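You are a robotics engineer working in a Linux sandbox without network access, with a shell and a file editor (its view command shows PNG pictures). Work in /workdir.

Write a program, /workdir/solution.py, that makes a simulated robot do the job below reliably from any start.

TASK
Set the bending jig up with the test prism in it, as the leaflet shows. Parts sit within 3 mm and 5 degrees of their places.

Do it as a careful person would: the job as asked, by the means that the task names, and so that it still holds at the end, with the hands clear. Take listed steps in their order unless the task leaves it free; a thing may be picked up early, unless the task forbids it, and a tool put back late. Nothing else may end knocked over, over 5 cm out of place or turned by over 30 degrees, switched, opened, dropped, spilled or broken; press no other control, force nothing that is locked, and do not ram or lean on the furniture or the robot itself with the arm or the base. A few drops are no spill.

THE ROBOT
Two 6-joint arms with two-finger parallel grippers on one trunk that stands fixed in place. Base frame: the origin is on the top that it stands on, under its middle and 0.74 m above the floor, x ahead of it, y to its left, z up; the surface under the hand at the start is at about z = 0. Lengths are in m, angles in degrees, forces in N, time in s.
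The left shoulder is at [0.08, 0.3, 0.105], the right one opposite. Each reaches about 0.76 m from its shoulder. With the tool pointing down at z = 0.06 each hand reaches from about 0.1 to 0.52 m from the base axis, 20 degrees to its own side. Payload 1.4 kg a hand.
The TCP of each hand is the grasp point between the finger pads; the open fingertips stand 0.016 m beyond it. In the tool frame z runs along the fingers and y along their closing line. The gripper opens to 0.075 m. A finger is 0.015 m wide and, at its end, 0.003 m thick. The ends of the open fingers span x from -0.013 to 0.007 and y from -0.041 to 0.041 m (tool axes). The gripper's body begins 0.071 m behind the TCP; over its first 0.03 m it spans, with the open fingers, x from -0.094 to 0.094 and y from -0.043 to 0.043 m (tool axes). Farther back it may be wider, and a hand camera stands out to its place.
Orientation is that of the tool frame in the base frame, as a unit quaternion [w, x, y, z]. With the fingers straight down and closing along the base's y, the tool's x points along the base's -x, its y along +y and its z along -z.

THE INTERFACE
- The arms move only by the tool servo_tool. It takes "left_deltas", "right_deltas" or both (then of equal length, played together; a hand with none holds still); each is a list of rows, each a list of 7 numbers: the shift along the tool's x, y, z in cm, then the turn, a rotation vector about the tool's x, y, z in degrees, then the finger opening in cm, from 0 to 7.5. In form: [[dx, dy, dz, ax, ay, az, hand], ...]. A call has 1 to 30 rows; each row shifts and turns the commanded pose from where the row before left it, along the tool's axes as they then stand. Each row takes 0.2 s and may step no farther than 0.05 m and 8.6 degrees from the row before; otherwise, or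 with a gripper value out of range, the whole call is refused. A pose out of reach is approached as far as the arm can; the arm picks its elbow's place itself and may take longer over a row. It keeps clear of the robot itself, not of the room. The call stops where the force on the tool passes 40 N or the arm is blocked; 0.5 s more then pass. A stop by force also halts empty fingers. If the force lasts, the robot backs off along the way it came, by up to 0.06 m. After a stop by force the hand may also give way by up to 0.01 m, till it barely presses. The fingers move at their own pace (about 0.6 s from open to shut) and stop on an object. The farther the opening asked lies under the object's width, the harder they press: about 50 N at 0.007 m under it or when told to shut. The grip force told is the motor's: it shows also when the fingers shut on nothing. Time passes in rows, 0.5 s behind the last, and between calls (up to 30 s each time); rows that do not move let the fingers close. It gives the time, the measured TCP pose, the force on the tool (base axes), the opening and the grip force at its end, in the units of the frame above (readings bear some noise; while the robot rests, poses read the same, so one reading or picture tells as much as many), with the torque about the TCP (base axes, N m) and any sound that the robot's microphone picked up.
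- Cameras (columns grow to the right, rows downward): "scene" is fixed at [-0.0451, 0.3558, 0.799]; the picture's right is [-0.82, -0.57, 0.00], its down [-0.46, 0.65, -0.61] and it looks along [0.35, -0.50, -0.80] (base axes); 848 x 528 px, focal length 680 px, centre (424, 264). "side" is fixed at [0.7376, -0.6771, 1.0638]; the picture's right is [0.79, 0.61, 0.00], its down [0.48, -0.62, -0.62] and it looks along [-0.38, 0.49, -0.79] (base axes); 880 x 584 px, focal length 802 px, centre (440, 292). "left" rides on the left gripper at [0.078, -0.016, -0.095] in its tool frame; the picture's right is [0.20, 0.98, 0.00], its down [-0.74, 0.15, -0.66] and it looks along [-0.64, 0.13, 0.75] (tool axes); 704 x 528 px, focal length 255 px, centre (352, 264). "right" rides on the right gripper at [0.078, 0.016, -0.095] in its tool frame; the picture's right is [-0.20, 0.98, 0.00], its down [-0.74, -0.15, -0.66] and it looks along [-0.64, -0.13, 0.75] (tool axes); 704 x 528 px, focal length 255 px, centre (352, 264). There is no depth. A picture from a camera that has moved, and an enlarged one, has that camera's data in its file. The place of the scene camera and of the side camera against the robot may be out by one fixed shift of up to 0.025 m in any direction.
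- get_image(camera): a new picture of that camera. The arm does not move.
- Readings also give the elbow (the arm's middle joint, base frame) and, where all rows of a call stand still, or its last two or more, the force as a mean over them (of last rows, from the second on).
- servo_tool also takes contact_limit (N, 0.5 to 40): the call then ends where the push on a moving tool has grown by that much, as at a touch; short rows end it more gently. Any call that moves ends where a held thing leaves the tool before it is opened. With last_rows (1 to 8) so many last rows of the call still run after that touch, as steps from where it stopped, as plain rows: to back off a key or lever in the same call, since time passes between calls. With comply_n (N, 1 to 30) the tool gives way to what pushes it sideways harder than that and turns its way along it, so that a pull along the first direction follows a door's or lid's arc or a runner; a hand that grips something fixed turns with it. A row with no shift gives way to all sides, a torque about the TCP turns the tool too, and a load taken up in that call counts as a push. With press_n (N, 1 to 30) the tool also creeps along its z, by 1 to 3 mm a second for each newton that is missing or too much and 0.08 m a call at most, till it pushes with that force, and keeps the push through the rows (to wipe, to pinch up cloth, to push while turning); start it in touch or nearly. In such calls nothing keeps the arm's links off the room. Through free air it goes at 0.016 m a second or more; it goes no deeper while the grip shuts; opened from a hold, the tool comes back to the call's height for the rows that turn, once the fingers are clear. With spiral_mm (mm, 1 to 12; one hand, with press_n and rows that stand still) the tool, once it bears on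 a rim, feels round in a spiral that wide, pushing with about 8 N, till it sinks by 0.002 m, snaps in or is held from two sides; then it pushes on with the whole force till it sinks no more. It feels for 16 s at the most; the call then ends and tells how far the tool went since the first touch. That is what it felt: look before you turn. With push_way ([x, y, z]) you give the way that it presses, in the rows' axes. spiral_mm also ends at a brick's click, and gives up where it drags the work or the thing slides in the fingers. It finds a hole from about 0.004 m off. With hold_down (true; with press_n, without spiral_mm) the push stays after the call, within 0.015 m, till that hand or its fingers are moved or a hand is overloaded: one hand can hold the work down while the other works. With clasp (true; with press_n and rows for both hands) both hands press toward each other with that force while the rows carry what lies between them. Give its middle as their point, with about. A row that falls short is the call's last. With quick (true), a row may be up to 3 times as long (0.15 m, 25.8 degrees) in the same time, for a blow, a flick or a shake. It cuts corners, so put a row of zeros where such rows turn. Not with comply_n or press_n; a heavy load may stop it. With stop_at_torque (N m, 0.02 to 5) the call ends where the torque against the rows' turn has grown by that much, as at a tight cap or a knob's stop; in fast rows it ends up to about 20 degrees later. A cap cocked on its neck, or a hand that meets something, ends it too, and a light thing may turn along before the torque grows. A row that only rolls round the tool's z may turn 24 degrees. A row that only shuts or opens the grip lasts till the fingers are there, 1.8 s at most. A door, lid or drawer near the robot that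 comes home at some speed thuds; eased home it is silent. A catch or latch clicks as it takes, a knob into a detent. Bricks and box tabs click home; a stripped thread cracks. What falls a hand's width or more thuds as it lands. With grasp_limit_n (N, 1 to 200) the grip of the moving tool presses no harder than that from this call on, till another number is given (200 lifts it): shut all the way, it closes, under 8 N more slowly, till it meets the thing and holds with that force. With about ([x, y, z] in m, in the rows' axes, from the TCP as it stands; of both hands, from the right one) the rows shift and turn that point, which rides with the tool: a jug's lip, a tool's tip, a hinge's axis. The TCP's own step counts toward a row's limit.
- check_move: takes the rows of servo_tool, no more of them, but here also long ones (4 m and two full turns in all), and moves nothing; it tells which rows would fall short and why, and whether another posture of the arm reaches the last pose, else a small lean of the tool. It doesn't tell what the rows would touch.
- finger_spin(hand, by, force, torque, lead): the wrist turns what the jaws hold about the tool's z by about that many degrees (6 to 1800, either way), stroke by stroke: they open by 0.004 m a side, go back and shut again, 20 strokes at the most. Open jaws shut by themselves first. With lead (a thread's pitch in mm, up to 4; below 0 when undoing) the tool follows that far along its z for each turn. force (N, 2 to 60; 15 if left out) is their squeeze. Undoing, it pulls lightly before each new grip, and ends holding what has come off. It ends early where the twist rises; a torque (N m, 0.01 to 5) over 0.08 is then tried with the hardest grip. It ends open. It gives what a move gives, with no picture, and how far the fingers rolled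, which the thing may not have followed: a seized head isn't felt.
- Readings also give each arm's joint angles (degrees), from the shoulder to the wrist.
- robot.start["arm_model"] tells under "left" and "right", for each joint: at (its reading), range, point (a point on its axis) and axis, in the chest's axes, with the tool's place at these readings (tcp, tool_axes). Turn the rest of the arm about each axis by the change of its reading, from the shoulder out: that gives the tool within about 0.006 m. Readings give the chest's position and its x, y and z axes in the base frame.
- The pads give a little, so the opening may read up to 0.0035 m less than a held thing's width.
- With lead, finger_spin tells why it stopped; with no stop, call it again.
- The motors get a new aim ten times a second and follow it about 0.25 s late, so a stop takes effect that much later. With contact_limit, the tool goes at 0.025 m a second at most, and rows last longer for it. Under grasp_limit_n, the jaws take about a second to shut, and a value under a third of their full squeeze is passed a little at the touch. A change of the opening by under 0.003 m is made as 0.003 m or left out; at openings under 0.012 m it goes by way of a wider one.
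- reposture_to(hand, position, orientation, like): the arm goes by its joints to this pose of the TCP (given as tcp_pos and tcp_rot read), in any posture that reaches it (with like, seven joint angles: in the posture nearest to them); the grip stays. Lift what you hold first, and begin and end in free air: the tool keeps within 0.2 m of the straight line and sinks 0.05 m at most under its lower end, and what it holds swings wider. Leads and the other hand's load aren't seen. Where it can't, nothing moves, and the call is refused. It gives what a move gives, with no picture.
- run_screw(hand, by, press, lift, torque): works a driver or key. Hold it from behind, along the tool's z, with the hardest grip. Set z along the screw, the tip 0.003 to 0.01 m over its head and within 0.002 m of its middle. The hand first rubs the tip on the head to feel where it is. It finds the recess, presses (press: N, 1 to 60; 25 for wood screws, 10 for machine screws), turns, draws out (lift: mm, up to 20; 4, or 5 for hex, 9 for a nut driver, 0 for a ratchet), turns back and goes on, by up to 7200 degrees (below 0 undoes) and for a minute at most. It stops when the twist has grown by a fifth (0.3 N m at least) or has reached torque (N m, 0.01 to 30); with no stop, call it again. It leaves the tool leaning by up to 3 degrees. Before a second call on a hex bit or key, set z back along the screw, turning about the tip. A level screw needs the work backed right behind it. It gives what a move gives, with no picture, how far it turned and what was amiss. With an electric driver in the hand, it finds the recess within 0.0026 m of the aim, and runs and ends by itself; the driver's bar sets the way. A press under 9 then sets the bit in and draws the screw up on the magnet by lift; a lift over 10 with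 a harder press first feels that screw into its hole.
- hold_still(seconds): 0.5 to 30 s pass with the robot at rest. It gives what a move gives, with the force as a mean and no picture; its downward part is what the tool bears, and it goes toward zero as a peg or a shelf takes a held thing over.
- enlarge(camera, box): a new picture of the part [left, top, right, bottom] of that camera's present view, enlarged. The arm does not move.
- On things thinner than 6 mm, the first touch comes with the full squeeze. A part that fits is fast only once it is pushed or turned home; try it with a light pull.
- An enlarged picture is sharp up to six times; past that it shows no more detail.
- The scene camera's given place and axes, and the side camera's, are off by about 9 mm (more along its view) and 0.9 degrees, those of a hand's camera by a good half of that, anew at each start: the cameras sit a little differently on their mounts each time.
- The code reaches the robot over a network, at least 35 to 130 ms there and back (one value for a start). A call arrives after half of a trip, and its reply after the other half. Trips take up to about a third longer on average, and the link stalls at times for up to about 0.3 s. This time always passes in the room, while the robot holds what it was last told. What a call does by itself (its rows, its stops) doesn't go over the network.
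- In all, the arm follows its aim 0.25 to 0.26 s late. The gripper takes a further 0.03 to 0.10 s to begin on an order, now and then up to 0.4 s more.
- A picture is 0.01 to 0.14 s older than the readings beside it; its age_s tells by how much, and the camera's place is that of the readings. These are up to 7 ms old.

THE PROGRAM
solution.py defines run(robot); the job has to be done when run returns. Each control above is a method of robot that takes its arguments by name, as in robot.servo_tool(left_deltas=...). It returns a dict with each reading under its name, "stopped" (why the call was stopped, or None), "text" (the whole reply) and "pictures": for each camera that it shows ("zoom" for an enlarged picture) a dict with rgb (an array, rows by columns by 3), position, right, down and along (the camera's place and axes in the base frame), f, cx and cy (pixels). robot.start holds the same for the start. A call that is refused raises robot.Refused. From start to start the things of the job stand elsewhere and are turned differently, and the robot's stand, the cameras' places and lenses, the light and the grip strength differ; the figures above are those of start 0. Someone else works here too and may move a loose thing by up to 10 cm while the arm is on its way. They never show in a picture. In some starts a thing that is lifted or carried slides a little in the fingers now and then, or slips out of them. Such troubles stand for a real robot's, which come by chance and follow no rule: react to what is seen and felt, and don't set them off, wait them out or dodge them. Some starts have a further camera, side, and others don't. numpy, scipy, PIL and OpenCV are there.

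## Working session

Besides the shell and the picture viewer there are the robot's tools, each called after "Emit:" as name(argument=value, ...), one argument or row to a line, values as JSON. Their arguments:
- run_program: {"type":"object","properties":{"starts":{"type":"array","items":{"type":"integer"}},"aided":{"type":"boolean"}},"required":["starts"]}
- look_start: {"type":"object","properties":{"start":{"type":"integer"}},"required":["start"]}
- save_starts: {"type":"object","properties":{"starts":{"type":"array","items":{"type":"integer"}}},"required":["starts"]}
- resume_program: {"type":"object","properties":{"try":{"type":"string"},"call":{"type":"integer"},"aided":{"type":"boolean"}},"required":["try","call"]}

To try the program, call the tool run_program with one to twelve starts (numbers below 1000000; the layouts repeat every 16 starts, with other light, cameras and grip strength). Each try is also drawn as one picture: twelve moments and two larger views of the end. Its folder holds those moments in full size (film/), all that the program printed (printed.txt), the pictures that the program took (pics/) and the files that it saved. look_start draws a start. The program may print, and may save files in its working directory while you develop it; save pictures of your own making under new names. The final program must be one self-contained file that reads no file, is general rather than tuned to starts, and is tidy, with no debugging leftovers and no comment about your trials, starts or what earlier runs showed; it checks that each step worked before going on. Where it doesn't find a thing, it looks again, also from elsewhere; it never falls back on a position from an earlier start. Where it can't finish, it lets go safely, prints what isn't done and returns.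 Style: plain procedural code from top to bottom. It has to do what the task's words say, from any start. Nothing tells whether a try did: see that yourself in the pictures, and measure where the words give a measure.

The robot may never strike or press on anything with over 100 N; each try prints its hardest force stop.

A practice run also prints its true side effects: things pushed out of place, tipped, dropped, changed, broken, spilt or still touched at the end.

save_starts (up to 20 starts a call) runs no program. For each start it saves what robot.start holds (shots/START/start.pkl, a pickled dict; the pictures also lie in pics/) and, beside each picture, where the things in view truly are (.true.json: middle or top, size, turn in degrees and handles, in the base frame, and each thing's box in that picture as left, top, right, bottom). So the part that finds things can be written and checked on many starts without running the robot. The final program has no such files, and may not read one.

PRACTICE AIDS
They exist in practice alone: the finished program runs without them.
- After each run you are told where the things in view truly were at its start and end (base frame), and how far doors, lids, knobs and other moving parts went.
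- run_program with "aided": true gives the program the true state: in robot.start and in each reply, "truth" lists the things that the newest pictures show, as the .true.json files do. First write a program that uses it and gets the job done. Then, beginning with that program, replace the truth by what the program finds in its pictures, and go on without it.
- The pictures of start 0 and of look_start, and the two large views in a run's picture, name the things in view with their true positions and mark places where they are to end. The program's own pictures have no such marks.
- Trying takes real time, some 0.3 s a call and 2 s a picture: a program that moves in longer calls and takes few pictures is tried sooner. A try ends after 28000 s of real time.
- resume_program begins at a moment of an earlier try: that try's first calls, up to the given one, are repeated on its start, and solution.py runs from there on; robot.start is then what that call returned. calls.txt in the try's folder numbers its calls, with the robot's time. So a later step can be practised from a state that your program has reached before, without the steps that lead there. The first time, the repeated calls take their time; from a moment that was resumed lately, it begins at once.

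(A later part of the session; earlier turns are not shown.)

```bash
cd /workdir; d=$(ls -d runs/* | tail -1); cut -c1-900 $d/printed.txt; head -5 $d/calls.txt
```

```text
[{'name': 'bending jig base', 'centre': [0.227, -0.064, 0.026], 'size': [0.2, 0.16, 0.052], 'yaw': 105.0, 'tilt': 0, 'foot_top_z': [0.0, 0.052]}, {'name': 'support roller', 'centre': [0.241, -0.365, 0.021], 'size': [0.01, 0.064, 0.01], 'yaw': -124.0, 'tilt': 0, 'foot_top_z': [0.016, 0.026]}, {'name': 'guide column', 'centre': [0.257, -0.279, 0.063], 'size': [0.014, 0.014, 0.11], 'yaw': -124.0, 'tilt': 0, 'foot_top_z': [0.008, 0.118]}, {'name': 'support roller', 'centre': [0.21, -0.41, 0.021], 'size': [0.01, 0.064, 0.01], 'yaw': -124.0, 'tilt': 0, 'foot_top_z': [0.016, 0.026]}, {'name': 'guide column', 'centre': [0.315, -0.318, 0.063], 'size': [0.014, 0.014, 0.11], 'yaw': -124.0, 'tilt': 0, 'foot_top_z': [0.008, 0.118]}, {'name': 'test prism', 'centre': [0.389, 0.035, 0.02], 'size': [0.16, 0.04, 0.04], 'yaw': 74.0, 'tilt': 0, 'foot_top_z': [0.0, 0.04]}, {'name': 'crosshead', 'centre': [0.
t: 0.9
left_tcp_pos: [0.3927, 0.294, 0.1181]
left_tcp_rot: [-0.014, -0.001, 1.0, -0.005]
left_contact_force: [-0.2, -0.1, -0.7]
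left_mean force: [0.06, -0.37, 0.27]
left_ft_torque: [0.04, -0.02, 0.0]
left_gripper_width: 0.0751
left_finger_force: 0.0
left_joint angles: [0.6, 25.0, 0.0, 75.8, 80.8, 89.3, 0.7]
left_elbow: [0.1918, 0.299, 0.344]
right_tcp_pos: [0.3973, -0.2944, 0.1206]
right_tcp_rot: [-0.014, 0.0, 1.0, 0.005]
right_contact_force: [0.3, -0.8, 0.3]
right_mean force: [-0.22, 0.06, -0.34]
right_ft_torque: [-0.04, -0.03, 0.0]
right_gripper_width: 0.0751
right_finger_force: 0.0
right_joint angles: [0.6, 26.1, 0.0, 73.7, 81.8, 89.4, 0.5]
right_elbow: [0.196, -0.2988, 0.3418]
left joints allow a turn about the tool's z of: [120.0, -120.0]
chest position: [0.0, -0.0, 0.105]
chest axes: [[1.0, 0.0, 0.0], [0.0, 1.0, 0.0], [0.0, 0.0, 1.0]]
dict_keys(['stopped', 'text', 't', 'left_tcp_pos', 'left_tcp_rot', 'left_contact_force', 'left_mean force', 'left_ft_torque', 'left_gripper_width', 'left_finger_force', 'left_joint angles', 'left_elbow', 'right_tcp_pos', 'right_tcp_rot', 'right_contact_force', 'right_mean force', 'right_ft_torque', 'right_gripper_width', 'right_finger_force', 'right_joint angles', 'right_elbow', "left joints allow a turn about the tool's z of", 'chest position', 'chest axes', 'truth', 'pictures']) dict_keys([])
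zero 1.8 [0.3927, 0.294, 0.1181] [-0.57  1.6   0.11] [0.6, 25.0, 0.0, 75.8, 80.8, 89.3, 0.7] [0.1, -0.6, -0.2] None
zero 2.6 [0.3927, 0.294, 0.1181] [-0.57  1.6   0.11] [0.6, 25.0, 0.0, 75.8, 80.8, 89.3, 0.7] [0.7, 0.1, 0.2] None
ax0 1 3.5 [0.3926, 0.2939, 0.1182] [-0.57  1.6   0.11] [0.6, 25.0, 0.0, 75.9, 80.8, 89.3, 0.7] [2.6, -0.1, 1.0] None
ax0 1 4.4 [0.3908, 0.2941, 0.1169] [-0.57  1.95  0.11] [0.6, 24.9, 0.0, 76.4, 80.7, 89.3, 0.7] [5.8, 0.1, 0.8] None
ax0 1 5.3 [0.3895, 0.2937, 0.1162] [-0.57  2.18  0.  ] [0.7, 24.8, 0.0, 76.7, 80.7, 89.3, 0.7] [5.7, -0.8, 2.1] None
ax0 1 6.1 [0.3872, 0.2942, 0.1161] [-0.57  2.41  0.11] [0.6, 24.5, 0.0, 77.3, 80.7, 89.3, 0.7] [5.7, -0.7, 2.1] None
ax0 1 7.0 [0.3848, 0.2947, 0.1163] [-0.57  2.52  0.11] [0.5, 23.9, 0.0, 78.0, 80.6, 89.3, 0.7] [7.6, -0.8, 0.8] None
ax0 1 7.8 [0.3831, 0.2941, 0.1162] [-0.57  2.52  0.11] [0.6, 23.6, 0.0, 78.5, 80.4, 89.3, 0.7] [6.6, 0.3, 2.0] None
ax0 1 8.7 [0.3821, 0.2941, 0.1162] [-0.57  2.64  0.11] [0.6, 23.4, 0.0, 78.8, 80.4, 89.3, 0.7] [5.4, -0.3, 0.8] None
ax0 1 9.6 [0.3814, 0.2943, 0.1161] [-0.57  2.64  0.11] [0.6, 23.2, 0.0, 79.1, 80.3, 89.3, 0.7] [5.8, 0.4, 1.9] None
ax0 -1 10.4 [0.3819, 0.294, 0.1163] [-0.57  2.52  0.11] [0.6, 23.2, 0.0, 79.0, 80.2, 89.3, 0.7] [4.8, -0.4, 0.6] None
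ax0 -1 11.3 [0.382, 0.2941, 0.1164] [-0.57  2.52  0.11] [0.6, 23.2, 0.0, 79.0, 80.2, 89.3, 0.7] [0.7, -0.3, -0.3] None
ax0 -1 12.1 [0.382, 0.294, 0.1165] [-0.57  2.52  0.11] [0.6, 23.3, 0.0, 78.9, 80.3, 89.3, 0.7] [-2.5, 0.6, -1.6] None
ax0 -1 13.0 [0.3837, 0.2934, 0.1174] [-0.57  2.06  0.  ] [0.7, 23.3, 0.0, 78.5, 80.3, 89.3, 0.7] [-5.9, 1.0, -3.6] None
ax0 -1 13.8 [0.3861, 0.2934, 0.1197] [-0.57  1.6   0.  ] [0.7, 23.3, 0.0, 77.9, 80.3, 89.3, 0.7] [-4.8, 0.9, -2.0] None
ax0 -1 14.7 [0.3877, 0.2937, 0.1197] [-0.57  1.38  0.  ] [0.7, 23.6, 0.0, 77.4, 80.4, 89.3, 0.7] [-9.2, -0.6, -4.3] None
ax0 -1 15.6 [0.3902, 0.2942, 0.1201] [-0.57  1.26  0.11] [0.6, 24.0, 0.0, 76.7, 80.4, 89.3, 0.7] [-6.0, -0.2, -1.5] None
ax0 -1 16.4 [0.392, 0.294, 0.1201] [-0.57  1.15  0.11] [0.6, 24.3, 0.0, 76.2, 80.5, 89.3, 0.7] [-4.7, 0.1, -2.2] None
ax0 -1 17.3 [0.3943, 0.2944, 0.1205] [-0.57  1.15  0.11] [0.6, 24.8, 0.0, 75.4, 80.8, 89.3, 0.7] [-6.2, 0.2, -3.1] None
ax0 -1 18.2 [0.3945, 0.2944, 0.1202] [-0.57  1.15  0.11] [0.6, 24.9, 0.0, 75.4, 80.7, 89.3, 0.7] [-5.6, 0.3, -2.3] None
ax0 -1 19.1 [0.396, 0.2944, 0.119] [-0.57  1.26  0.11] [0.5, 25.4, 0.0, 75.0, 80.8, 89.3, 0.7] [-7.1, 0.4, -2.2] None
ax0 -1 20.0 [0.3976, 0.2944, 0.1182] [-0.57  1.26  0.11] [0.5, 25.8, 0.0, 74.6, 80.8, 89.3, 0.7] [-6.8, 0.4, -2.5] None
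ax0 1 20.8 [0.3975, 0.294, 0.1183] [-0.57  1.26  0.11] [0.6, 25.8, 0.0, 74.7, 80.8, 89.3, 0.7] [-2.4, -0.4, -0.3] None
ax0 1 21.7 [0.3974, 0.2943, 0.1182] [-0.57  1.26  0.11] [0.5, 25.7, 0.0, 74.7, 80.7, 89.3, 0.7] [0.8, 0.9, 0.1] None
ax0 1 22.6 [0.3962, 0.2938, 0.1171] [-0.57  1.49  0.  ] [0.6, 25.6, 0.0, 75.1, 80.7, 89.3, 0.7] [9.0, -0.3, 3.3] None
ax0 1 23.4 [0.3953, 0.2942, 0.1164] [-0.57  1.6   0.11] [0.6, 25.7, 0.0, 75.3, 80.7, 89.3, 0.7] [5.0, -0.2, 1.9] None
ax1 1 24.3 [0.3952, 0.2945, 0.1162] [-0.57  1.72  0.23] [0.5, 25.7, 0.0, 75.3, 80.7, 89.3, 0.7] [4.5, -0.4, 1.8] None
ax1 1 25.1 [0.3952, 0.2953, 0.1165] [-0.57  1.72  0.23] [0.4, 25.7, 0.0, 75.3, 80.7, 89.4, 0.6] [3.6, -0.6, 0.4] None
ax1 1 26.0 [0.3952, 0.2969, 0.1164] [-0.57  1.72  0.34] [0.1, 25.7, 0.0, 75.3, 80.7, 89.4, 0.4] [2.4, -0.7, 0.6] None
ax1 1 26.8 [0.3946, 0.2989, 0.1156] [-0.57  1.83  0.34] [-0.1, 25.7, 0.0, 75.5, 80.7, 89.4, 0.2] [1.9, -1.7, 0.5] None
ax1 1 27.6 [0.3947, 0.3008, 0.1161] [-0.57  1.83  0.34] [-0.4, 25.6, 0.0, 75.5, 80.7, 89.4, -0.1] [4.2, -0.6, 0.9] None
ax1 1 28.5 [0.3946, 0.3012, 0.1161] [-0.57  1.83  0.34] [-0.5, 25.6, 0.0, 75.5, 80.7, 89.4, -0.2] [4.4, -1.2, 1.5] None
ax1 1 29.3 [0.3945, 0.3031, 0.1157] [-0.57  1.83  0.34] [-0.8, 25.6, 0.0, 75.5, 80.7, 89.4, -0.5] [4.1, -1.2, 1.1] None
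ax1 1 30.2 [0.3932, 0.3047, 0.1147] [-0.69  2.06  0.34] [-1.0, 25.6, 0.0, 75.9, 80.6, 89.4, -0.7] [5.3, -1.0, 2.3] None
ax1 -1 31.0 [0.3931, 0.3044, 0.1147] [-0.69  2.18  0.34] [-1.0, 25.6, 0.0, 75.9, 80.7, 89.4, -0.6] [3.0, 0.2, 0.5] None
ax1 -1 31.9 [0.393, 0.3031, 0.1147] [-0.69  2.06  0.23] [-0.8, 25.6, 0.0, 75.9, 80.6, 89.4, -0.6] [7.9, 0.5, 1.7] None
ax1 -1 32.7 [0.3932, 0.3025, 0.1148] [-0.69  2.18  0.11] [-0.7, 25.6, 0.0, 75.9, 80.7, 89.4, -0.6] [4.1, 0.9, 0.8] None
ax1 -1 33.6 [0.3931, 0.3024, 0.1148] [-0.69  2.18  0.11] [-0.7, 25.6, 0.0, 75.9, 80.7, 89.4, -0.6] [3.7, 0.7, 0.1] None
ax1 -1 34.5 [0.3933, 0.3009, 0.1145] [-0.69  2.18  0.  ] [-0.4, 25.6, 0.0, 75.9, 80.7, 89.4, -0.5] [3.5, 0.5, 0.8] None
ax1 -1 35.3 [0.3928, 0.2998, 0.1146] [-0.69  2.18 -0.11] [-0.2, 25.6, 0.0, 75.9, 80.7, 89.4, -0.3] [-0.3, 0.2, -0.3] None
ax1 -1 36.2 [0.393, 0.2984, 0.1147] [-0.69  2.18 -0.11] [-0.1, 25.6, 0.0, 75.9, 80.7, 89.4, -0.1] [2.5, 1.2, 0.0] None
ax1 -1 37.0 [0.3929, 0.297, 0.1145] [-0.57  2.18 -0.11] [0.2, 25.6, 0.0, 76.0, 80.7, 89.3, 0.1] [0.0, 1.2, -0.1] None
ax1 -1 37.9 [0.393, 0.2953, 0.1148] [-0.57  2.18 -0.11] [0.4, 25.6, 0.0, 75.9, 80.7, 89.3, 0.3] [2.0, 0.5, 0.2] None
ax1 -1 38.7 [0.3929, 0.2939, 0.1147] [-0.57  2.18 -0.11] [0.6, 25.6, 0.0, 75.9, 80.7, 89.3, 0.5] [1.1, 0.4, -0.7] None
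ax1 -1 39.6 [0.3927, 0.2921, 0.1147] [-0.57  2.18 -0.11] [0.9, 25.6, 0.0, 75.9, 80.7, 89.3, 0.8] [1.2, 0.4, -0.1] None
ax1 -1 40.4 [0.3927, 0.2904, 0.1147] [-0.57  2.18 -0.11] [1.2, 25.6, 0.0, 75.9, 80.7, 89.3, 1.1] [1.3, 1.4, -0.2] None
ax1 1 41.2 [0.3926, 0.2909, 0.1147] [-0.57  2.29  0.  ] [1.1, 25.6, 0.0, 75.9, 80.8, 89.3, 1.0] [-3.5, 0.4, -2.4] None
ax1 1 42.1 [0.3927, 0.2914, 0.1148] [-0.57  2.18  0.11] [1.0, 25.5, 0.0, 75.9, 80.7, 89.3, 1.0] [2.6, -0.7, -0.4] None
ax1 1 43.0 [0.3927, 0.2918, 0.1148] [-0.57  2.18  0.11] [0.9, 25.5, 0.0, 75.9, 80.7, 89.3, 1.0] [2.7, -1.3, -0.6] None
ax1 1 43.8 [0.3928, 0.2923, 0.115] [-0.57  2.18  0.23] [0.8, 25.5, 0.0, 75.9, 80.7, 89.3, 1.0] [2.3, 0.4, 0.1] None
ax2 1 44.9 [0.3929, 0.2923, 0.1149] [-0.57  2.18  0.23] [0.8, 25.6, 0.0, 75.9, 80.7, 89.3, 1.0] [-0.7, 0.4, -1.0] None
ax2 1 45.7 [0.3926, 0.2929, 0.1142] [-0.57  2.18  0.23] [0.8, 25.5, 0.0, 76.1, 80.5, 89.3, 1.0] [5.4, -1.5, 2.6] None
ax2 1 46.6 [0.3922, 0.2928, 0.1135] [-0.57  2.29  0.23] [0.8, 25.5, 0.0, 76.3, 80.4, 89.3, 1.0] [4.2, -0.7, 0.8] None
ax2 1 47.4 [0.3928, 0.2928, 0.1128] [-0.57  2.06  0.23] [0.8, 25.5, 0.0, 76.5, 80.2, 89.3, 1.0] [4.4, -0.3, 1.7] None
ax2 1 48.3 [0.3922, 0.2928, 0.1101] [-0.57  2.29  0.23] [0.8, 25.5, 0.0, 77.1, 79.7, 89.3, 1.0] [6.7, 0.7, 3.3] None
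ax2 1 49.2 [0.3919, 0.2931, 0.1082] [-0.57  2.41  0.23] [0.7, 25.5, 0.0, 77.6, 79.3, 89.4, 1.0] [-1.5, -1.4, -0.7] None
ax2 1 50.1 [0.3929, 0.2929, 0.1078] [-0.57  2.06  0.34] [0.7, 25.5, 0.0, 77.7, 79.0, 89.3, 1.0] [4.5, -1.1, 1.7] None
ax2 1 50.9 [0.3923, 0.293, 0.1058] [-0.57  2.18  0.34] [0.8, 25.4, 0.0, 78.2, 78.6, 89.3, 1.0] [5.5, -0.6, 1.6] None
ax2 -1 51.8 [0.3922, 0.2927, 0.1058] [-0.57  2.18  0.23] [0.8, 25.5, 0.0, 78.1, 78.6, 89.3, 1.0] [1.0, 0.3, -0.7] None
ax2 -1 52.7 [0.3921, 0.2927, 0.1059] [-0.57  2.29  0.23] [0.8, 25.5, 0.0, 78.1, 78.7, 89.3, 1.0] [-0.6, -0.4, -0.4] None
ax2 -1 53.5 [0.392, 0.293, 0.1061] [-0.57  2.29  0.34] [0.8, 25.4, 0.0, 78.1, 78.7, 89.3, 1.0] [-0.5, -0.8, -1.1] None
ax2 -1 54.4 [0.3926, 0.2927, 0.1083] [-0.57  2.18  0.23] [0.8, 25.5, 0.0, 77.5, 79.2, 89.3, 1.0] [-1.2, -0.5, -2.0] None
ax2 -1 55.2 [0.3934, 0.2929, 0.1109] [-0.57  1.95  0.34] [0.8, 25.5, 0.0, 76.8, 79.6, 89.3, 1.0] [-4.4, -1.2, -3.1] None
ax2 -1 56.1 [0.3929, 0.2929, 0.1111] [-0.57  2.06  0.23] [0.8, 25.5, 0.0, 76.9, 79.7, 89.3, 1.0] [-0.2, 0.3, -1.1] None
ax2 -1 57.0 [0.393, 0.293, 0.1123] [-0.57  2.06  0.34] [0.7, 25.5, 0.0, 76.6, 80.0, 89.3, 1.0] [-1.4, -0.4, -1.5] None
ax2 -1 57.8 [0.3927, 0.2931, 0.1132] [-0.57  2.06  0.34] [0.7, 25.5, 0.0, 76.4, 80.3, 89.3, 1.0] [-1.5, -0.8, -2.7] None
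ax2 -1 58.7 [0.3933, 0.2929, 0.1163] [-0.57  2.06  0.23] [0.8, 25.5, 0.0, 75.6, 80.9, 89.3, 1.0] [-0.8, 0.7, -3.3] None
ax2 -1 59.5 [0.3931, 0.2931, 0.1179] [-0.57  1.95  0.34] [0.7, 25.5, 0.0, 75.3, 81.2, 89.3, 1.0] [-1.9, -0.1, -2.1] None
ax2 -1 60.4 [0.3928, 0.2934, 0.1185] [-0.57  2.06  0.34] [0.7, 25.5, 0.0, 75.1, 81.4, 89.3, 1.0] [-1.3, -1.4, -2.8] None
ax2 -1 61.3 [0.3931, 0.2933, 0.1197] [-0.57  2.06  0.34] [0.7, 25.5, 0.0, 74.8, 81.7, 89.3, 1.0] [-1.7, -1.0, -2.6] None
ax2 1 62.1 [0.3932, 0.2933, 0.1197] [-0.57  1.95  0.34] [0.7, 25.5, 0.0, 74.8, 81.7, 89.3, 1.0] [-1.0, -0.3, -1.4] None
ax2 1 63.0 [0.3934, 0.2934, 0.1196] [-0.57  1.95  0.34] [0.7, 25.5, 0.0, 74.8, 81.6, 89.3, 1.0] [1.6, 0.4, 0.0] None
ax2 1 63.8 [0.3934, 0.2934, 0.1195] [-0.57  1.95  0.34] [0.7, 25.5, 0.0, 74.9, 81.6, 89.3, 1.0] [2.9, -0.1, 0.8] None
ax2 1 64.7 [0.3929, 0.2935, 0.118] [-0.57  1.95  0.34] [0.7, 25.5, 0.0, 75.3, 81.3, 89.4, 0.9] [3.9, -0.6, 1.6] None
hold 67.3 [0.3928, 0.2936, 0.118] [-0.57  2.06  0.34] [0.7, 25.5, 0.0, 75.3, 81.3, 89.4, 0.9] [3.8, -1.6, 2.6] None
{'stopped': None, 'text': 'left hand would fall short: row 1 (row 1: joint 4 at its end (1 is at the shoulder); short by 0.249 m and 0.0 degrees; no clear posture reaches the last pose from here)', 'left hand would fall short': 'row 1 (row 1: joint 4 at its end (1 is at the shoulder); short by 0.249 m and 0.0 degrees; no clear posture reaches the last pose from here)', 'truth': [{'name': 'bending jig base', 'centre': [0.227, -0.064, 0.026], 'size': [0.2, 0.16, 0.052], 'yaw': 105.0, 'tilt': 0, 'foot_top_z': [0.0, 0.052]}, {'name': 'support roller', 'centre': [0.241, -0.365, 0.021], 'size': [0.01, 0.064, 0.01], 'yaw': -124.0, 'tilt': 0, 'foot_top_z': [0.016, 0.026]}, {'name': 'guide column', 'centre': [0.257, -0.279, 0.063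], 'size': [0.014, 0.014, 0.11], 'yaw': -124.0, 'tilt': 0, 'foot_top_z': [0.008, 0.118]}, {'name': 'support roller', 'centre': [0.21, -0.41, 0.021], 'size': [0.01, 0.064,
dict_keys(['stopped', 'text', 'taken', 'truth', 'pictures']) taken
dict_keys(['stopped', 'text', '2.11 times; it has an f, cx and cy of its own', 'truth', 'pictures']) 2.11 times; it has an f, cx and cy of its own {'position': array([0.3185, 0.2789, 0.2149]), 'right': array([-0.2089,  0.978 , -0.0049]), 'down': array([0.7604, 0.1656, 0.6279]), 'along': array([ 0.6149,  0.1274, -0.7783]), 'f': 539.2, 'cx': 356.2, 'cy': 240.8, 'age_s': 0.032} (528, 704, 3)
1 0.9 s servo_tool
2 1.8 s servo_tool
3 2.6 s servo_tool
4 3.5 s servo_tool
5 4.4 s servo_tool
```

```bash
mkdir -p /workdir/dev && cd /workdir && cat > dev/k0.py <<'EOF'
import numpy as np, pickle, cv2
from scipy.spatial.transform import Rotation
rad=np.radians
def rot(v): return Rotation.from_rotvec(v).as_matrix()
def rotvec(R): return Rotation.from_matrix(R).as_rotvec()
def frame(p=(0,0,0),R=None):
    T=np.eye(4); T[:3,3]=p
    if R is not None: T[:3,:3]=R
    return T
def inv(T): return frame(-T[:3,:3].T@T[:3,3],T[:3,:3].T)
def rx(a): return rot([rad(a),0,0])
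def ry(a): return rot([0,rad(a),0])
def rz(a): return rot([0,0,rad(a)])
def apply(T,P): return np.asarray(P)@T[:3,:3].T+T[:3,3]
DOWN=np.diag([-1.,1,-1])
def read_pose(r,h):
    q=r[h+'_tcp_rot']
    return frame(r[h+'_tcp_pos'],Rotation.from_quat([q[1],q[2],q[3],q[0]]).as_matrix())
def cam_pose(p):
    R=np.stack([p['right'],p['down'],p['along']],1)
    u,_,v=np.linalg.svd(R)
    return frame(p['position'],u@v)
L1,L2,L3,BEND=0.264,0.25224,0.074,rad(13.76)
TCP=np.array([0.044,0,0.1663])
def root(h): return np.array([0.06,0.3 if h=='left' else -0.3,0.105])
def fk(h,q):
    """q: pan, shoulder, elbow, pitch, yaw, roll (rad), same sense for both arms"""
    R=rot([0,0,q[0]]); s=root(h)+R@[0.02,0,0]
    e=s+R@[L1*np.sin(q[1]),0,L1*np.cos(q[1])]
    a=q[1]+q[2]-BEND
    p=e+R@[L2*np.sin(a),0,L2*np.cos(a)]
    R=R@rot([0,q[1]+q[2]+q[3],0]); w=p+R@[0,0,L3]
    R=R@rot([q[4],0,0])@rot([0,0,q[5]])
    return frame(w+R@TCP,R)
def ik(h,T):
    R=T[:3,:3]; w=T[:3,3]-R@TCP-root(h)
    pan=np.arctan2(w[1],w[0]); M=rot([0,0,-pan])@R
    pitch=np.arctan2(M[0,2],M[2,2])%(2*np.pi); yaw=-np.arcsin(M[1,2]); roll=np.arctan2(M[1,0],M[1,1])
    r=np.hypot(w[0],w[1])-0.02-L3*np.sin(pitch); z=w[2]-L3*np.cos(pitch)
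    c=(r*r+z*z-L1*L1-L2*L2)/(2*L1*L2)
    if abs(c)>1: return None
    b=np.arccos(c); sh=np.arctan2(r,z)-np.arctan2(L2*np.sin(b),L1+L2*np.cos(b))
    return np.array([pan,sh,b+BEND,pitch-sh-b-BEND,yaw,roll])
S={}
LOG=[]
def note(r,tag=''):
    S['r']=r
    LOG.append((tag,{k:v for k,v in r.items() if k not in('pictures','text')},{h:S[h].copy() for h in('left','right')}))
    return r
def init(robot):
    S['robot']=robot
    for h in('left','right'): S[h]=read_pose(robot.start,h); S[h+'w']=7.5
    note(robot.start)
def play(h,poses,w=None,**kw):
    if w is not None: S[h+'w']=w
    for i in range(0,len(poses),30):
        rows=[]
        for T in poses[i:i+30]:
            D=inv(S[h])@T; S[h]=T
            rows.append([*(D[:3,3]*100),*np.degrees(rotvec(D[:3,:3])),S[h+'w']])
        r=note(S['robot'].servo_tool(**{h+'_deltas':[[float(x) for x in a] for a in rows]},**kw),h)
        if r['stopped']: print('STOP',r['stopped']); S[h]=read_pose(r,h); break
    return r
def jmove(h,T,w=None,step=0.035,turn=7,**kw):
    a,b=ik(h,S[h]),ik(h,T)
    ps=[fk(h,a+(b-a)*t) for t in np.linspace(0,1,21)]
    d=max(max(np.linalg.norm((inv(A)@B)[:3,3])/step,np.linalg.norm(rotvec((inv(A)@B)[:3,:3]))/rad(turn)) for A,B in zip(ps,ps[1:]))
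    n=int(d*20)+1
    return play(h,[fk(h,a+(b-a)*t) for t in np.linspace(0,1,n+1)[1:]],w,**kw)
def lmove(h,T,w=None,step=0.02,turn=5,**kw):
    A=S[h]; v=rotvec(A[:3,:3].T@T[:3,:3]); d=T[:3,3]-A[:3,3]
    n=int(max(np.linalg.norm(d)/step,np.linalg.norm(v)/rad(turn)))+1
    return play(h,[frame(A[:3,3]+d*t,A[:3,:3]@rot(v*t)) for t in np.linspace(0,1,n+1)[1:]],w,**kw)
PICS=[]
def pic(cam,box=None,tag=''):
    r=S['robot'].get_image(camera=cam) if box is None else S['robot'].enlarge(camera=cam,box=[int(x) for x in box])
    p=dict(r['pictures'][cam if box is None else 'zoom']); p['cam']=cam; p['tag']=tag; p['r']={k:v for k,v in S['r'].items() if k not in('pictures','text')}; p['truth']=r.get('truth')
    PICS.append(p); return p
def project(p,P):
    c=apply(inv(cam_pose(p)),P); return np.stack([p['cx']+p['f']*c[...,0]/c[...,2],p['cy']+p['f']*c[...,1]/c[...,2]],-1)
def dump():
    for p in PICS: p['rgb']=cv2.imencode('.png',p['rgb'])[1]
    pickle.dump((PICS,LOG),open('data.pkl','wb'))
def cam_in_tool(h):
    p=S['robot'].start['pictures'][h]
    return inv(read_pose(S['robot'].start,h))@cam_pose(p)
EOF
cat > /tmp/t.py <<'EOF'
exec(open('dev/k0.py').read())
np.set_printoptions(precision=4,suppress=True,linewidth=150)
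for s in range(16):
    st=pickle.load(open(f'shots/{s}/start.pkl','rb'))
    for h in('left','right'):
        T=read_pose(st,h); q=ik(h,T); p=st['pictures'][h]
        C=inv(T)@cam_pose(p)
        if s<5 or h=='left': print(s,h,np.degrees(q).round(1),st[h+'_joint angles'],C[:3,3],np.degrees(rotvec(C[:3,:3])).round(1),p['f'],p['rgb'].shape[:2],st['chest position'],list(st['pictures'])[3:], np.abs(fk(h,q)-T).max()<1e-9)
EOF
python3 /tmp/t.py
```

```text
0 left [-0.6 25.  75.8 80.8  0.6 -0.7] [0.6, 25.0, 0.0, 75.8, 80.8, 89.4, 0.7] [ 0.0778 -0.0153 -0.0944] [-34.3 -28.1  74.6] 255.3 (528, 704) [0.0, -0.0, 0.105] ['side'] True
0 right [ 0.5 26.2 73.6 81.8 -0.6  0.5] [0.5, 26.1, 0.0, 73.7, 81.8, 89.4, 0.5] [ 0.0782  0.0158 -0.0951] [-29.5 -36.3  96.8] 255.3 (528, 704) [0.0, -0.0, 0.105] ['side'] True
1 left [-0.5 25.1 74.  81.2  0.5 -0.6] [0.5, 25.2, 0.0, 73.9, 81.3, 89.5, 0.6] [ 0.0774 -0.016  -0.0944] [-34.2 -27.9  74.8] 255.3 (528, 704) [-0.0001, 0.0, 0.105] ['side'] True
1 right [ 0.5 26.  73.6 81.4 -0.7  0.6] [0.5, 26.0, 0.0, 73.6, 81.4, 89.3, 0.6] [ 0.0784  0.016  -0.0951] [-29.4 -36.3  96.8] 255.3 (528, 704) [-0.0001, 0.0, 0.105] ['side'] True
2 left [-0.5 24.9 76.1 80.2  0.5 -0.7] [0.5, 25.0, 0.0, 76.0, 80.3, 89.5, 0.7] [ 0.0773 -0.0165 -0.0942] [-34.3 -28.   74.7] 255.3 (528, 704) [0.0, 0.0001, 0.105] ['side'] True
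2 right [ 0.5 26.1 73.2 82.2 -0.6  0.8] [0.4, 26.0, 0.0, 73.4, 82.1, 89.4, 0.7] [ 0.0779  0.0162 -0.0946] [-29.6 -36.3  96.7] 255.3 (528, 704) [0.0, 0.0001, 0.105] ['side'] True
3 left [-0.5 25.2 75.9 80.   0.5 -0.8] [0.5, 25.1, 0.0, 76.0, 79.9, 89.5, 0.8] [ 0.0778 -0.0164 -0.0941] [-34.4 -28.   74.8] 255.3 (528, 704) [0.0, 0.0001, 0.1051] ['side'] True
3 right [ 0.6 26.  73.6 81.4 -0.7  0.7] [0.6, 26.1, 0.0, 73.6, 81.4, 89.3, 0.7] [ 0.078   0.0165 -0.095 ] [-29.5 -36.2  96.9] 255.3 (528, 704) [0.0, 0.0001, 0.1051] ['side'] True
4 left [-0.5 25.1 78.4 76.4  0.6 -0.7] [0.5, 25.0, 0.0, 78.5, 76.3, 89.4, 0.7] [ 0.0787 -0.0158 -0.0941] [-34.3 -28.   74.8] 255.3 (528, 704) [0.0, 0.0001, 0.1049] ['side'] True
4 right [ 0.5 26.  73.6 81.5 -0.6  0.7] [0.5, 26.0, 0.0, 73.6, 81.5, 89.4, 0.7] [ 0.0775  0.0157 -0.0952] [-29.5 -36.2  96.9] 255.3 (528, 704) [0.0, 0.0001, 0.1049] ['side'] True
5 left [-0.5 25.2 75.9 79.2  0.6 -0.6] [0.5, 25.1, 0.0, 76.1, 79.1, 89.4, 0.6] [ 0.0777 -0.0164 -0.094 ] [-34.3 -28.1  74.7] 255.3 (528, 704) [-0.0001, 0.0, 0.1049] ['side'] True
6 left [-0.5 25.  76.1 79.2  0.6 -0.6] [0.5, 25.0, 0.0, 76.1, 79.1, 89.4, 0.6] [ 0.0777 -0.0168 -0.0941] [-34.4 -28.   74.7] 255.3 (528, 704) [0.0, 0.0, 0.1049] ['side'] True
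7 left [-0.6 25.2 72.9 82.4  0.7 -0.6] [0.6, 25.3, 0.0, 72.8, 82.5, 89.3, 0.5] [ 0.0782 -0.016  -0.0944] [-34.3 -28.1  74.7] 255.3 (528, 704) [0.0, 0.0001, 0.105] ['side'] True
8 left [-0.6 25.2 76.  80.8  0.6 -0.6] [0.6, 25.1, 0.0, 76.1, 80.7, 89.4, 0.5] [ 0.0787 -0.0163 -0.0939] [-34.4 -28.1  74.8] 255.3 (528, 704) [-0.0, -0.0001, 0.1052] ['side'] True
9 left [-0.5 25.  75.  81.2  0.5 -0.8] [0.5, 25.1, 0.0, 74.9, 81.3, 89.5, 0.8] [ 0.078  -0.0156 -0.0946] [-34.2 -28.   74.7] 255.3 (528, 704) [0.0, -0.0001, 0.1052] ['side'] True
10 left [-0.5 25.2 74.8 80.9  0.9 -0.5] [0.5, 25.2, 0.0, 74.7, 80.9, 89.1, 0.5] [ 0.077  -0.0165 -0.094 ] [-34.3 -28.   74.7] 255.3 (528, 704) [0.0, -0.0001, 0.1051] ['side'] True
11 left [-0.5 25.  76.1 80.4  0.6 -0.7] [0.5, 25.0, 0.0, 76.1, 80.4, 89.4, 0.6] [ 0.0772 -0.0162 -0.0941] [-34.3 -27.9  74.6] 255.3 (528, 704) [0.0002, -0.0001, 0.105] ['side'] True
12 left [-0.6 25.1 76.2 80.2  0.7 -0.5] [0.6, 25.1, 0.0, 76.2, 80.2, 89.3, 0.5] [ 0.0772 -0.0161 -0.0944] [-34.4 -27.8  74.6] 255.3 (528, 704) [0.0, -0.0001, 0.1049] ['side'] True
13 left [-0.6 24.9 77.7 77.8  0.7 -0.6] [0.6, 25.0, 0.0, 77.6, 77.9, 89.3, 0.6] [ 0.0771 -0.0162 -0.0945] [-34.2 -27.7  74.7] 255.3 (528, 704) [0.0001, -0.0001, 0.105] ['side'] True
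14 left [-0.5 25.1 76.2 79.7  0.7 -0.6] [0.5, 25.1, 0.0, 76.2, 79.7, 89.3, 0.6] [ 0.0777 -0.0156 -0.0941] [-34.4 -27.9  74.6] 255.3 (528, 704) [-0.0002, -0.0002, 0.105] ['side'] True
15 left [-0.4 24.9 76.4 79.   0.6 -0.5] [0.4, 25.0, 0.0, 76.3, 79.1, 89.5, 0.6] [ 0.0779 -0.0166 -0.0943] [-34.3 -27.9  74.7] 255.3 (528, 704) [-0.0, 0.0, 0.105] ['side'] True
```

```bash
cd /workdir && cat > dev/tour.py <<'EOF'
def zoom_on(cam,p0,c,half,tag):
    u=project(p0,np.array(c)); d=np.linalg.norm(np.array(c)-p0['position']); s=half*p0['f']/d
    H,W=p0['rgb'].shape[:2]
    if not(0<u[0]<W and 0<u[1]<H): return
    b=[max(0,u[0]-s*W/H),max(0,u[1]-s),min(W,u[0]+s*W/H),min(H,u[1]+s)]
    return pic(cam,b,tag)
def run(robot):
    init(robot)
    tr=robot.start['truth']
    get=lambda n:[t for t in tr if n in t['name']][0]
    for h in('left','right'):
        T=S[h].copy(); T[2,3]+=0.08; lmove(h,T)
        for w in(7.5,4.0,1.4,0):
            play(h,[S[h]]*4,w); pic(h,tag=f'fing{w}'); pic(h,[240,190,470,362],tag=f'fingz{w}')
        play(h,[S[h]]*4,7.5)
    for cam in('scene','side'):
        if cam not in robot.start['pictures']: continue
        p0=robot.start['pictures'][cam]
        for n,hf in(('base',0.12),('cross',0.08),('prism',0.09),('pad',0.06),('board',0.12)):
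            zoom_on(cam,p0,get(n)['centre'],hf,n)
    for h,names in(('left',['prism','pad','cross','base']),('right',['board','base'])):
        home=S[h].copy()
        for n in names:
            c=np.array(get(n)['centre'])
            pan=np.degrees(np.arctan2(*(c-root(h))[1::-1]))
            for roll,z,tilt in((0,0.17,10),(70,0.15,5),(-70,0.15,5),(0,0.11,20)):
                if n=='board': z+=0.04
                T=frame([c[0],c[1],z],rz(pan)@ry(-tilt)@rz(roll)@DOWN)
                T[:3,3]-=rz(pan)@[0.03,0,0]
                q=ik(h,T)
                if q is None or q[3]>rad(87): print('skip',h,n,roll); continue
                jmove(h,T); p=pic(h,tag=n+'full')
                zoom_on(h,p,c,{'pad':0.04,'cross':0.08}.get(n,0.1),n)
        T=S[h].copy();T[2,3]=0.2
        jmove(h,home)
    dump()
EOF
cat dev/k0.py dev/tour.py > solution.py
```

```text
(no output)
```

Emit:
run_program(
  starts=[13,7],
  aided=true,
)

```text
start 13: the program ran to its end; ended at 87 s after 94 calls; force stops 0; side effects: none; picture: runs/004_start13/film.png
truly, at the start (base frame, m): bending jig base middle [0.215, 0.036, 0.026], turned -19.0 degrees; support roller middle [0.265, -0.259, 0.021], turned -105.0 degrees; guide column middle [0.252, -0.173, 0.063], turned -105.0 degrees; support roller middle [0.251, -0.312, 0.021], turned -105.0 degrees; guide column middle [0.32, -0.191, 0.063], turned -105.0 degrees; test prism middle [0.426, 0.283, 0.02], turned -179.0 degrees; crosshead middle [0.386, 0.051, 0.019], turned 167.0 degrees; pressure pad middle [0.462, 0.095, 0.011], turned 167.0 degrees; jig parts board middle [0.27, -0.24, 0.016], turned -105.0 degrees; leaflet middle [0.662, 0.115, 0.133], turned -79.0 degrees
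truly, at the end (base frame, m): bending jig base middle [0.216, 0.035, 0.026], turned -19.0 degrees; support roller middle [0.137, -0.062, 0.005], turned 83.0 degrees; guide column middle [0.243, -0.116, 0.063], turned -99.0 degrees; support roller middle [0.09, -0.077, 0.005], turned -162.0 degrees; guide column middle [0.311, -0.136, 0.063], turned -102.0 degrees; test prism middle [0.426, 0.283, 0.02], turned -179.0 degrees; crosshead middle [0.386, 0.051, 0.019], turned 167.0 degrees; pressure pad middle [0.462, 0.095, 0.011], turned 167.0 degrees; jig parts board middle [0.263, -0.183, 0.016], turned -103.0 degrees; leaflet middle [0.662, 0.115, 0.133], turned -79.0 degrees
skip left pad 0
skip left pad 70
skip left pad -70
skip right board 0
skip right board 70
skip right board -70

start 7: the program ran to its end; ended at 99 s after 103 calls; force stops 0; side effects: none; picture: runs/004_start7/film.png
truly, at the start (base frame, m): bending jig base middle [0.208, -0.014, 0.026], turned 36.0 degrees; support roller middle [0.384, -0.299, 0.021], turned -84.0 degrees; guide column middle [0.342, -0.223, 0.063], turned -84.0 degrees; support roller middle [0.389, -0.354, 0.021], turned -84.0 degrees; guide column middle [0.411, -0.216, 0.063], turned -84.0 degrees; test prism middle [0.229, 0.361, 0.02], turned -5.0 degrees; crosshead middle [0.398, 0.261, 0.019], turned -42.0 degrees; pressure pad middle [0.356, 0.146, 0.011], turned 89.0 degrees; jig parts board middle [0.382, -0.279, 0.016], turned -84.0 degrees; leaflet middle [0.624, -0.059, 0.133], turned -101.0 degrees
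truly, at the end (base frame, m): bending jig base middle [0.208, -0.014, 0.026], turned 36.0 degrees; support roller middle [0.175, -0.144, 0.032], turned -144.0 degrees; guide column middle [0.287, -0.13, 0.063], turned -152.0 degrees; support roller middle [0.131, -0.181, 0.005], turned -142.0 degrees; guide column middle [0.334, -0.183, 0.063], turned -127.0 degrees; test prism middle [0.229, 0.361, 0.02], turned -5.0 degrees; crosshead middle [0.398, 0.261, 0.019], turned -42.0 degrees; pressure pad middle [0.356, 0.146, 0.011], turned 89.0 degrees; jig parts board middle [0.265, -0.196, 0.016], turned -137.0 degrees; leaflet middle [0.624, -0.059, 0.133], turned -101.0 degrees
```

View /workdir/runs/004_start13/film.png

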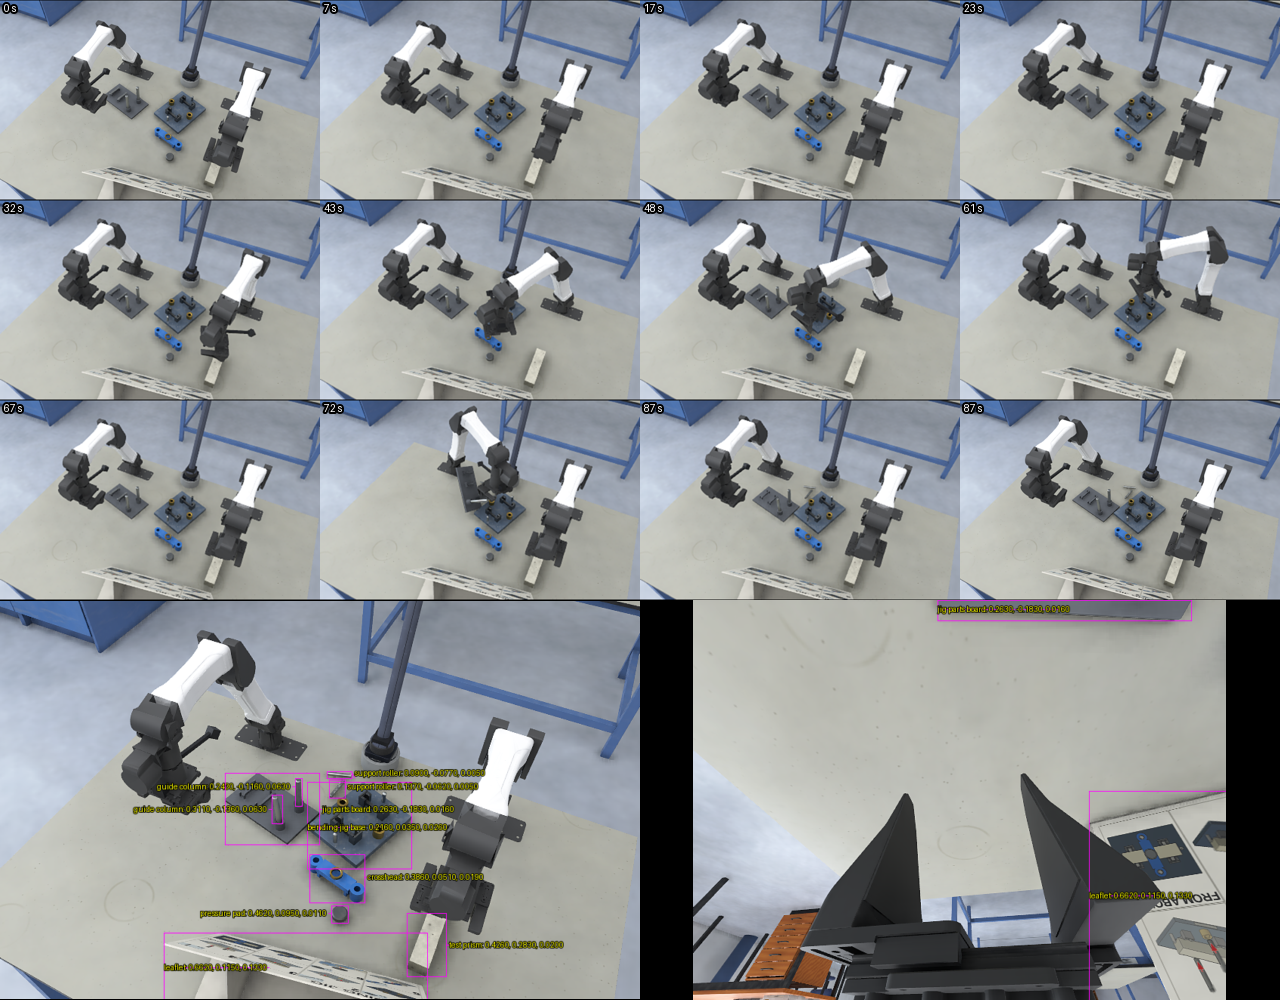

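```bash
cd /workdir; cat > /tmp/t.py <<'EOF'
exec(open('dev/k0.py').read())
np.set_printoptions(precision=4,suppress=True,linewidth=150)
P,L=pickle.load(open('runs/004_start13/data.pkl','rb'))
for i,p in enumerate(P):
    b=[t['centre'] for t in p['truth'] or [] if 'board' in t['name']]
    print(i,p['cam'],p['tag'],round(p['f']),p['r']['t'],b if i>44 else '',end=' | ')
print()
for tag,r,c in L:
    if tag=='right' and r['t']>60:
        T=read_pose(r,tag); print(r['t'],c[tag][:3,3],T[:3,3],np.degrees(ik(tag,T)-ik(tag,c[tag])).round(1),r[tag+'_contact_force'])
EOF
python3 /tmp/t.py
```

```text
0 left fing7.5 255 2.7  | 1 left fingz7.5 781 2.7  | 2 left fing4.0 255 4.6  | 3 left fingz4.0 781 4.6  | 4 left fing1.4 255 6.6  | 5 left fingz1.4 781 6.6  | 6 left fing0 255 8.5  | 7 left fingz0 781 8.5  | 8 right fing7.5 255 13.1  | 9 right fingz7.5 781 13.1  | 10 right fing4.0 255 15.4  | 11 right fingz4.0 781 15.4  | 12 right fing1.4 255 17.4  | 13 right fingz1.4 781 17.4  | 14 right fing0 255 19.3  | 15 right fingz0 781 19.3  | 16 scene base 2858 21.5  | 17 scene cross 3989 21.5  | 18 scene prism 3417 21.5  | 19 scene pad 5169 21.5  | 20 scene board 2986 21.5  | 21 side base 2304 21.5  | 22 side cross 3604 21.5  | 23 side prism 3364 21.5  | 24 side pad 4975 21.5  | 25 side board 2419 21.5  | 26 left prismfull 255 24.1  | 27 left prism 596 24.1  | 28 left prismfull 255 27.2  | 29 left prism 539 27.2  | 30 left prismfull 255 32.4  | 31 left prism 546 32.4  | 32 left prismfull 255 35.5  | 33 left prism 464 35.5  | 34 left padfull 255 37.6  | 35 left pad 1214 37.6  | 36 left crossfull 255 39.4  | 37 left cross 753 39.4  | 38 left crossfull 255 42.5  | 39 left cross 673 42.5  | 40 left crossfull 255 47.6  | 41 left cross 683 47.6  | 42 left crossfull 255 50.7  | 43 left cross 578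 50.7  | 44 left basefull 255 52.8  | 45 left base 574 52.8 [[0.27, -0.24, 0.016]] | 46 left basefull 255 56.0 [[0.27, -0.24, 0.016]] | 47 left base 524 56.0 [[0.27, -0.24, 0.016]] | 48 left basefull 255 61.1 [[0.27, -0.24, 0.016]] | 49 left base 535 61.1 [[0.27, -0.24, 0.016]] | 50 left basefull 255 64.2 [[0.27, -0.24, 0.016]] | 51 left base 455 64.2 [[0.27, -0.24, 0.016]] | 52 right boardfull 255 69.5 [[0.27, -0.24, 0.016]] | 53 right board 499 69.5 [[0.27, -0.24, 0.016]] | 54 right basefull 255 72.4 [[0.233, -0.133, 0.099]] | 55 right base 559 72.4 [[0.263, -0.177, 0.016]] | 56 right basefull 255 75.6 [[0.263, -0.183, 0.016]] | 57 right base 491 75.6 [[0.263, -0.183, 0.016]] | 58 right basefull 255 80.7 [[0.263, -0.183, 0.016]] | 59 right base 466 80.7 [[0.263, -0.183, 0.016]] | 60 right basefull 255 83.8 [[0.263, -0.183, 0.016]] | 61 right base 435 83.8 [[0.263, -0.183, 0.016]] | 
69.5 [ 0.2412 -0.2482  0.15  ] [ 0.2433 -0.2483  0.0885] [  0.5  -3.6  16.3 -15.5   1.    0.7] [1.2, 2.0, 1.4]
72.4 [0.2024 0.0088 0.17  ] [ 0.2081 -0.0141  0.1125] [  0.8  -3.7  18.2 -12.5   6.8   0.2] [-2.0, -6.1, -2.7]
75.6 [0.2024 0.0088 0.15  ] [0.2048 0.0089 0.0877] [  1.1  -0.8  15.8 -16.3   3.3   1.3] [-0.7, 0.0, 1.7]
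80.7 [0.2024 0.0088 0.15  ] [0.2038 0.0068 0.0842] [  1.3  -1.5  16.4 -16.6   3.4   0.1] [-0.9, 0.0, -0.7]
83.8 [0.2024 0.0088 0.11  ] [ 0.2067 -0.0011  0.0467] [  0.5   1.9  12.5 -13.5   4.    0.7] [1.0, -1.4, 2.8]
87.2 [ 0.3995 -0.295   0.2005] [ 0.3984 -0.2972  0.1478] [ -0.1 -10.2  27.3 -21.3   0.5  -0.6] [-7.0, 0.4, -4.1]
```

```bash
cd /workdir; cat > dev/util.py <<'EOF'
import pickle,cv2,numpy as np,glob
def load(run):
    d=glob.glob(f'/workdir/runs/{run}*')[0]
    P,L=pickle.load(open(d+'/data.pkl','rb'))
    for p in P: p['rgb']=cv2.imdecode(p['rgb'],1)
    return P,L
def mont(ims,out='/tmp/a.png',cols=2,scale=1.0):
    ims=[cv2.resize(i,None,fx=scale,fy=scale,interpolation=cv2.INTER_AREA if scale<1 else cv2.INTER_CUBIC) for i in ims]
    W=max(i.shape[1] for i in ims);H=max(i.shape[0] for i in ims)
    m=np.zeros((H*((len(ims)+cols-1)//cols),W*cols,3),np.uint8)
    for k,i in enumerate(ims):
        if i.ndim==2: i=np.dstack([i]*3)
        m[(k//cols)*H:(k//cols)*H+i.shape[0],(k%cols)*W:(k%cols)*W+i.shape[1]]=i
    cv2.imwrite(out,m[...,::-1])
EOF
python3 -c "
exec(open('dev/util.py').read())
P,L=load('004_start13')
mont([P[i]['rgb'] for i in (27,29,31,33,35,43)],cols=3,scale=0.85)
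mont([P[i]['rgb'] for i in (0,1,5,45,47,51)],'/tmp/b.png',cols=3,scale=0.85)
"
```

```text
(no output)
```

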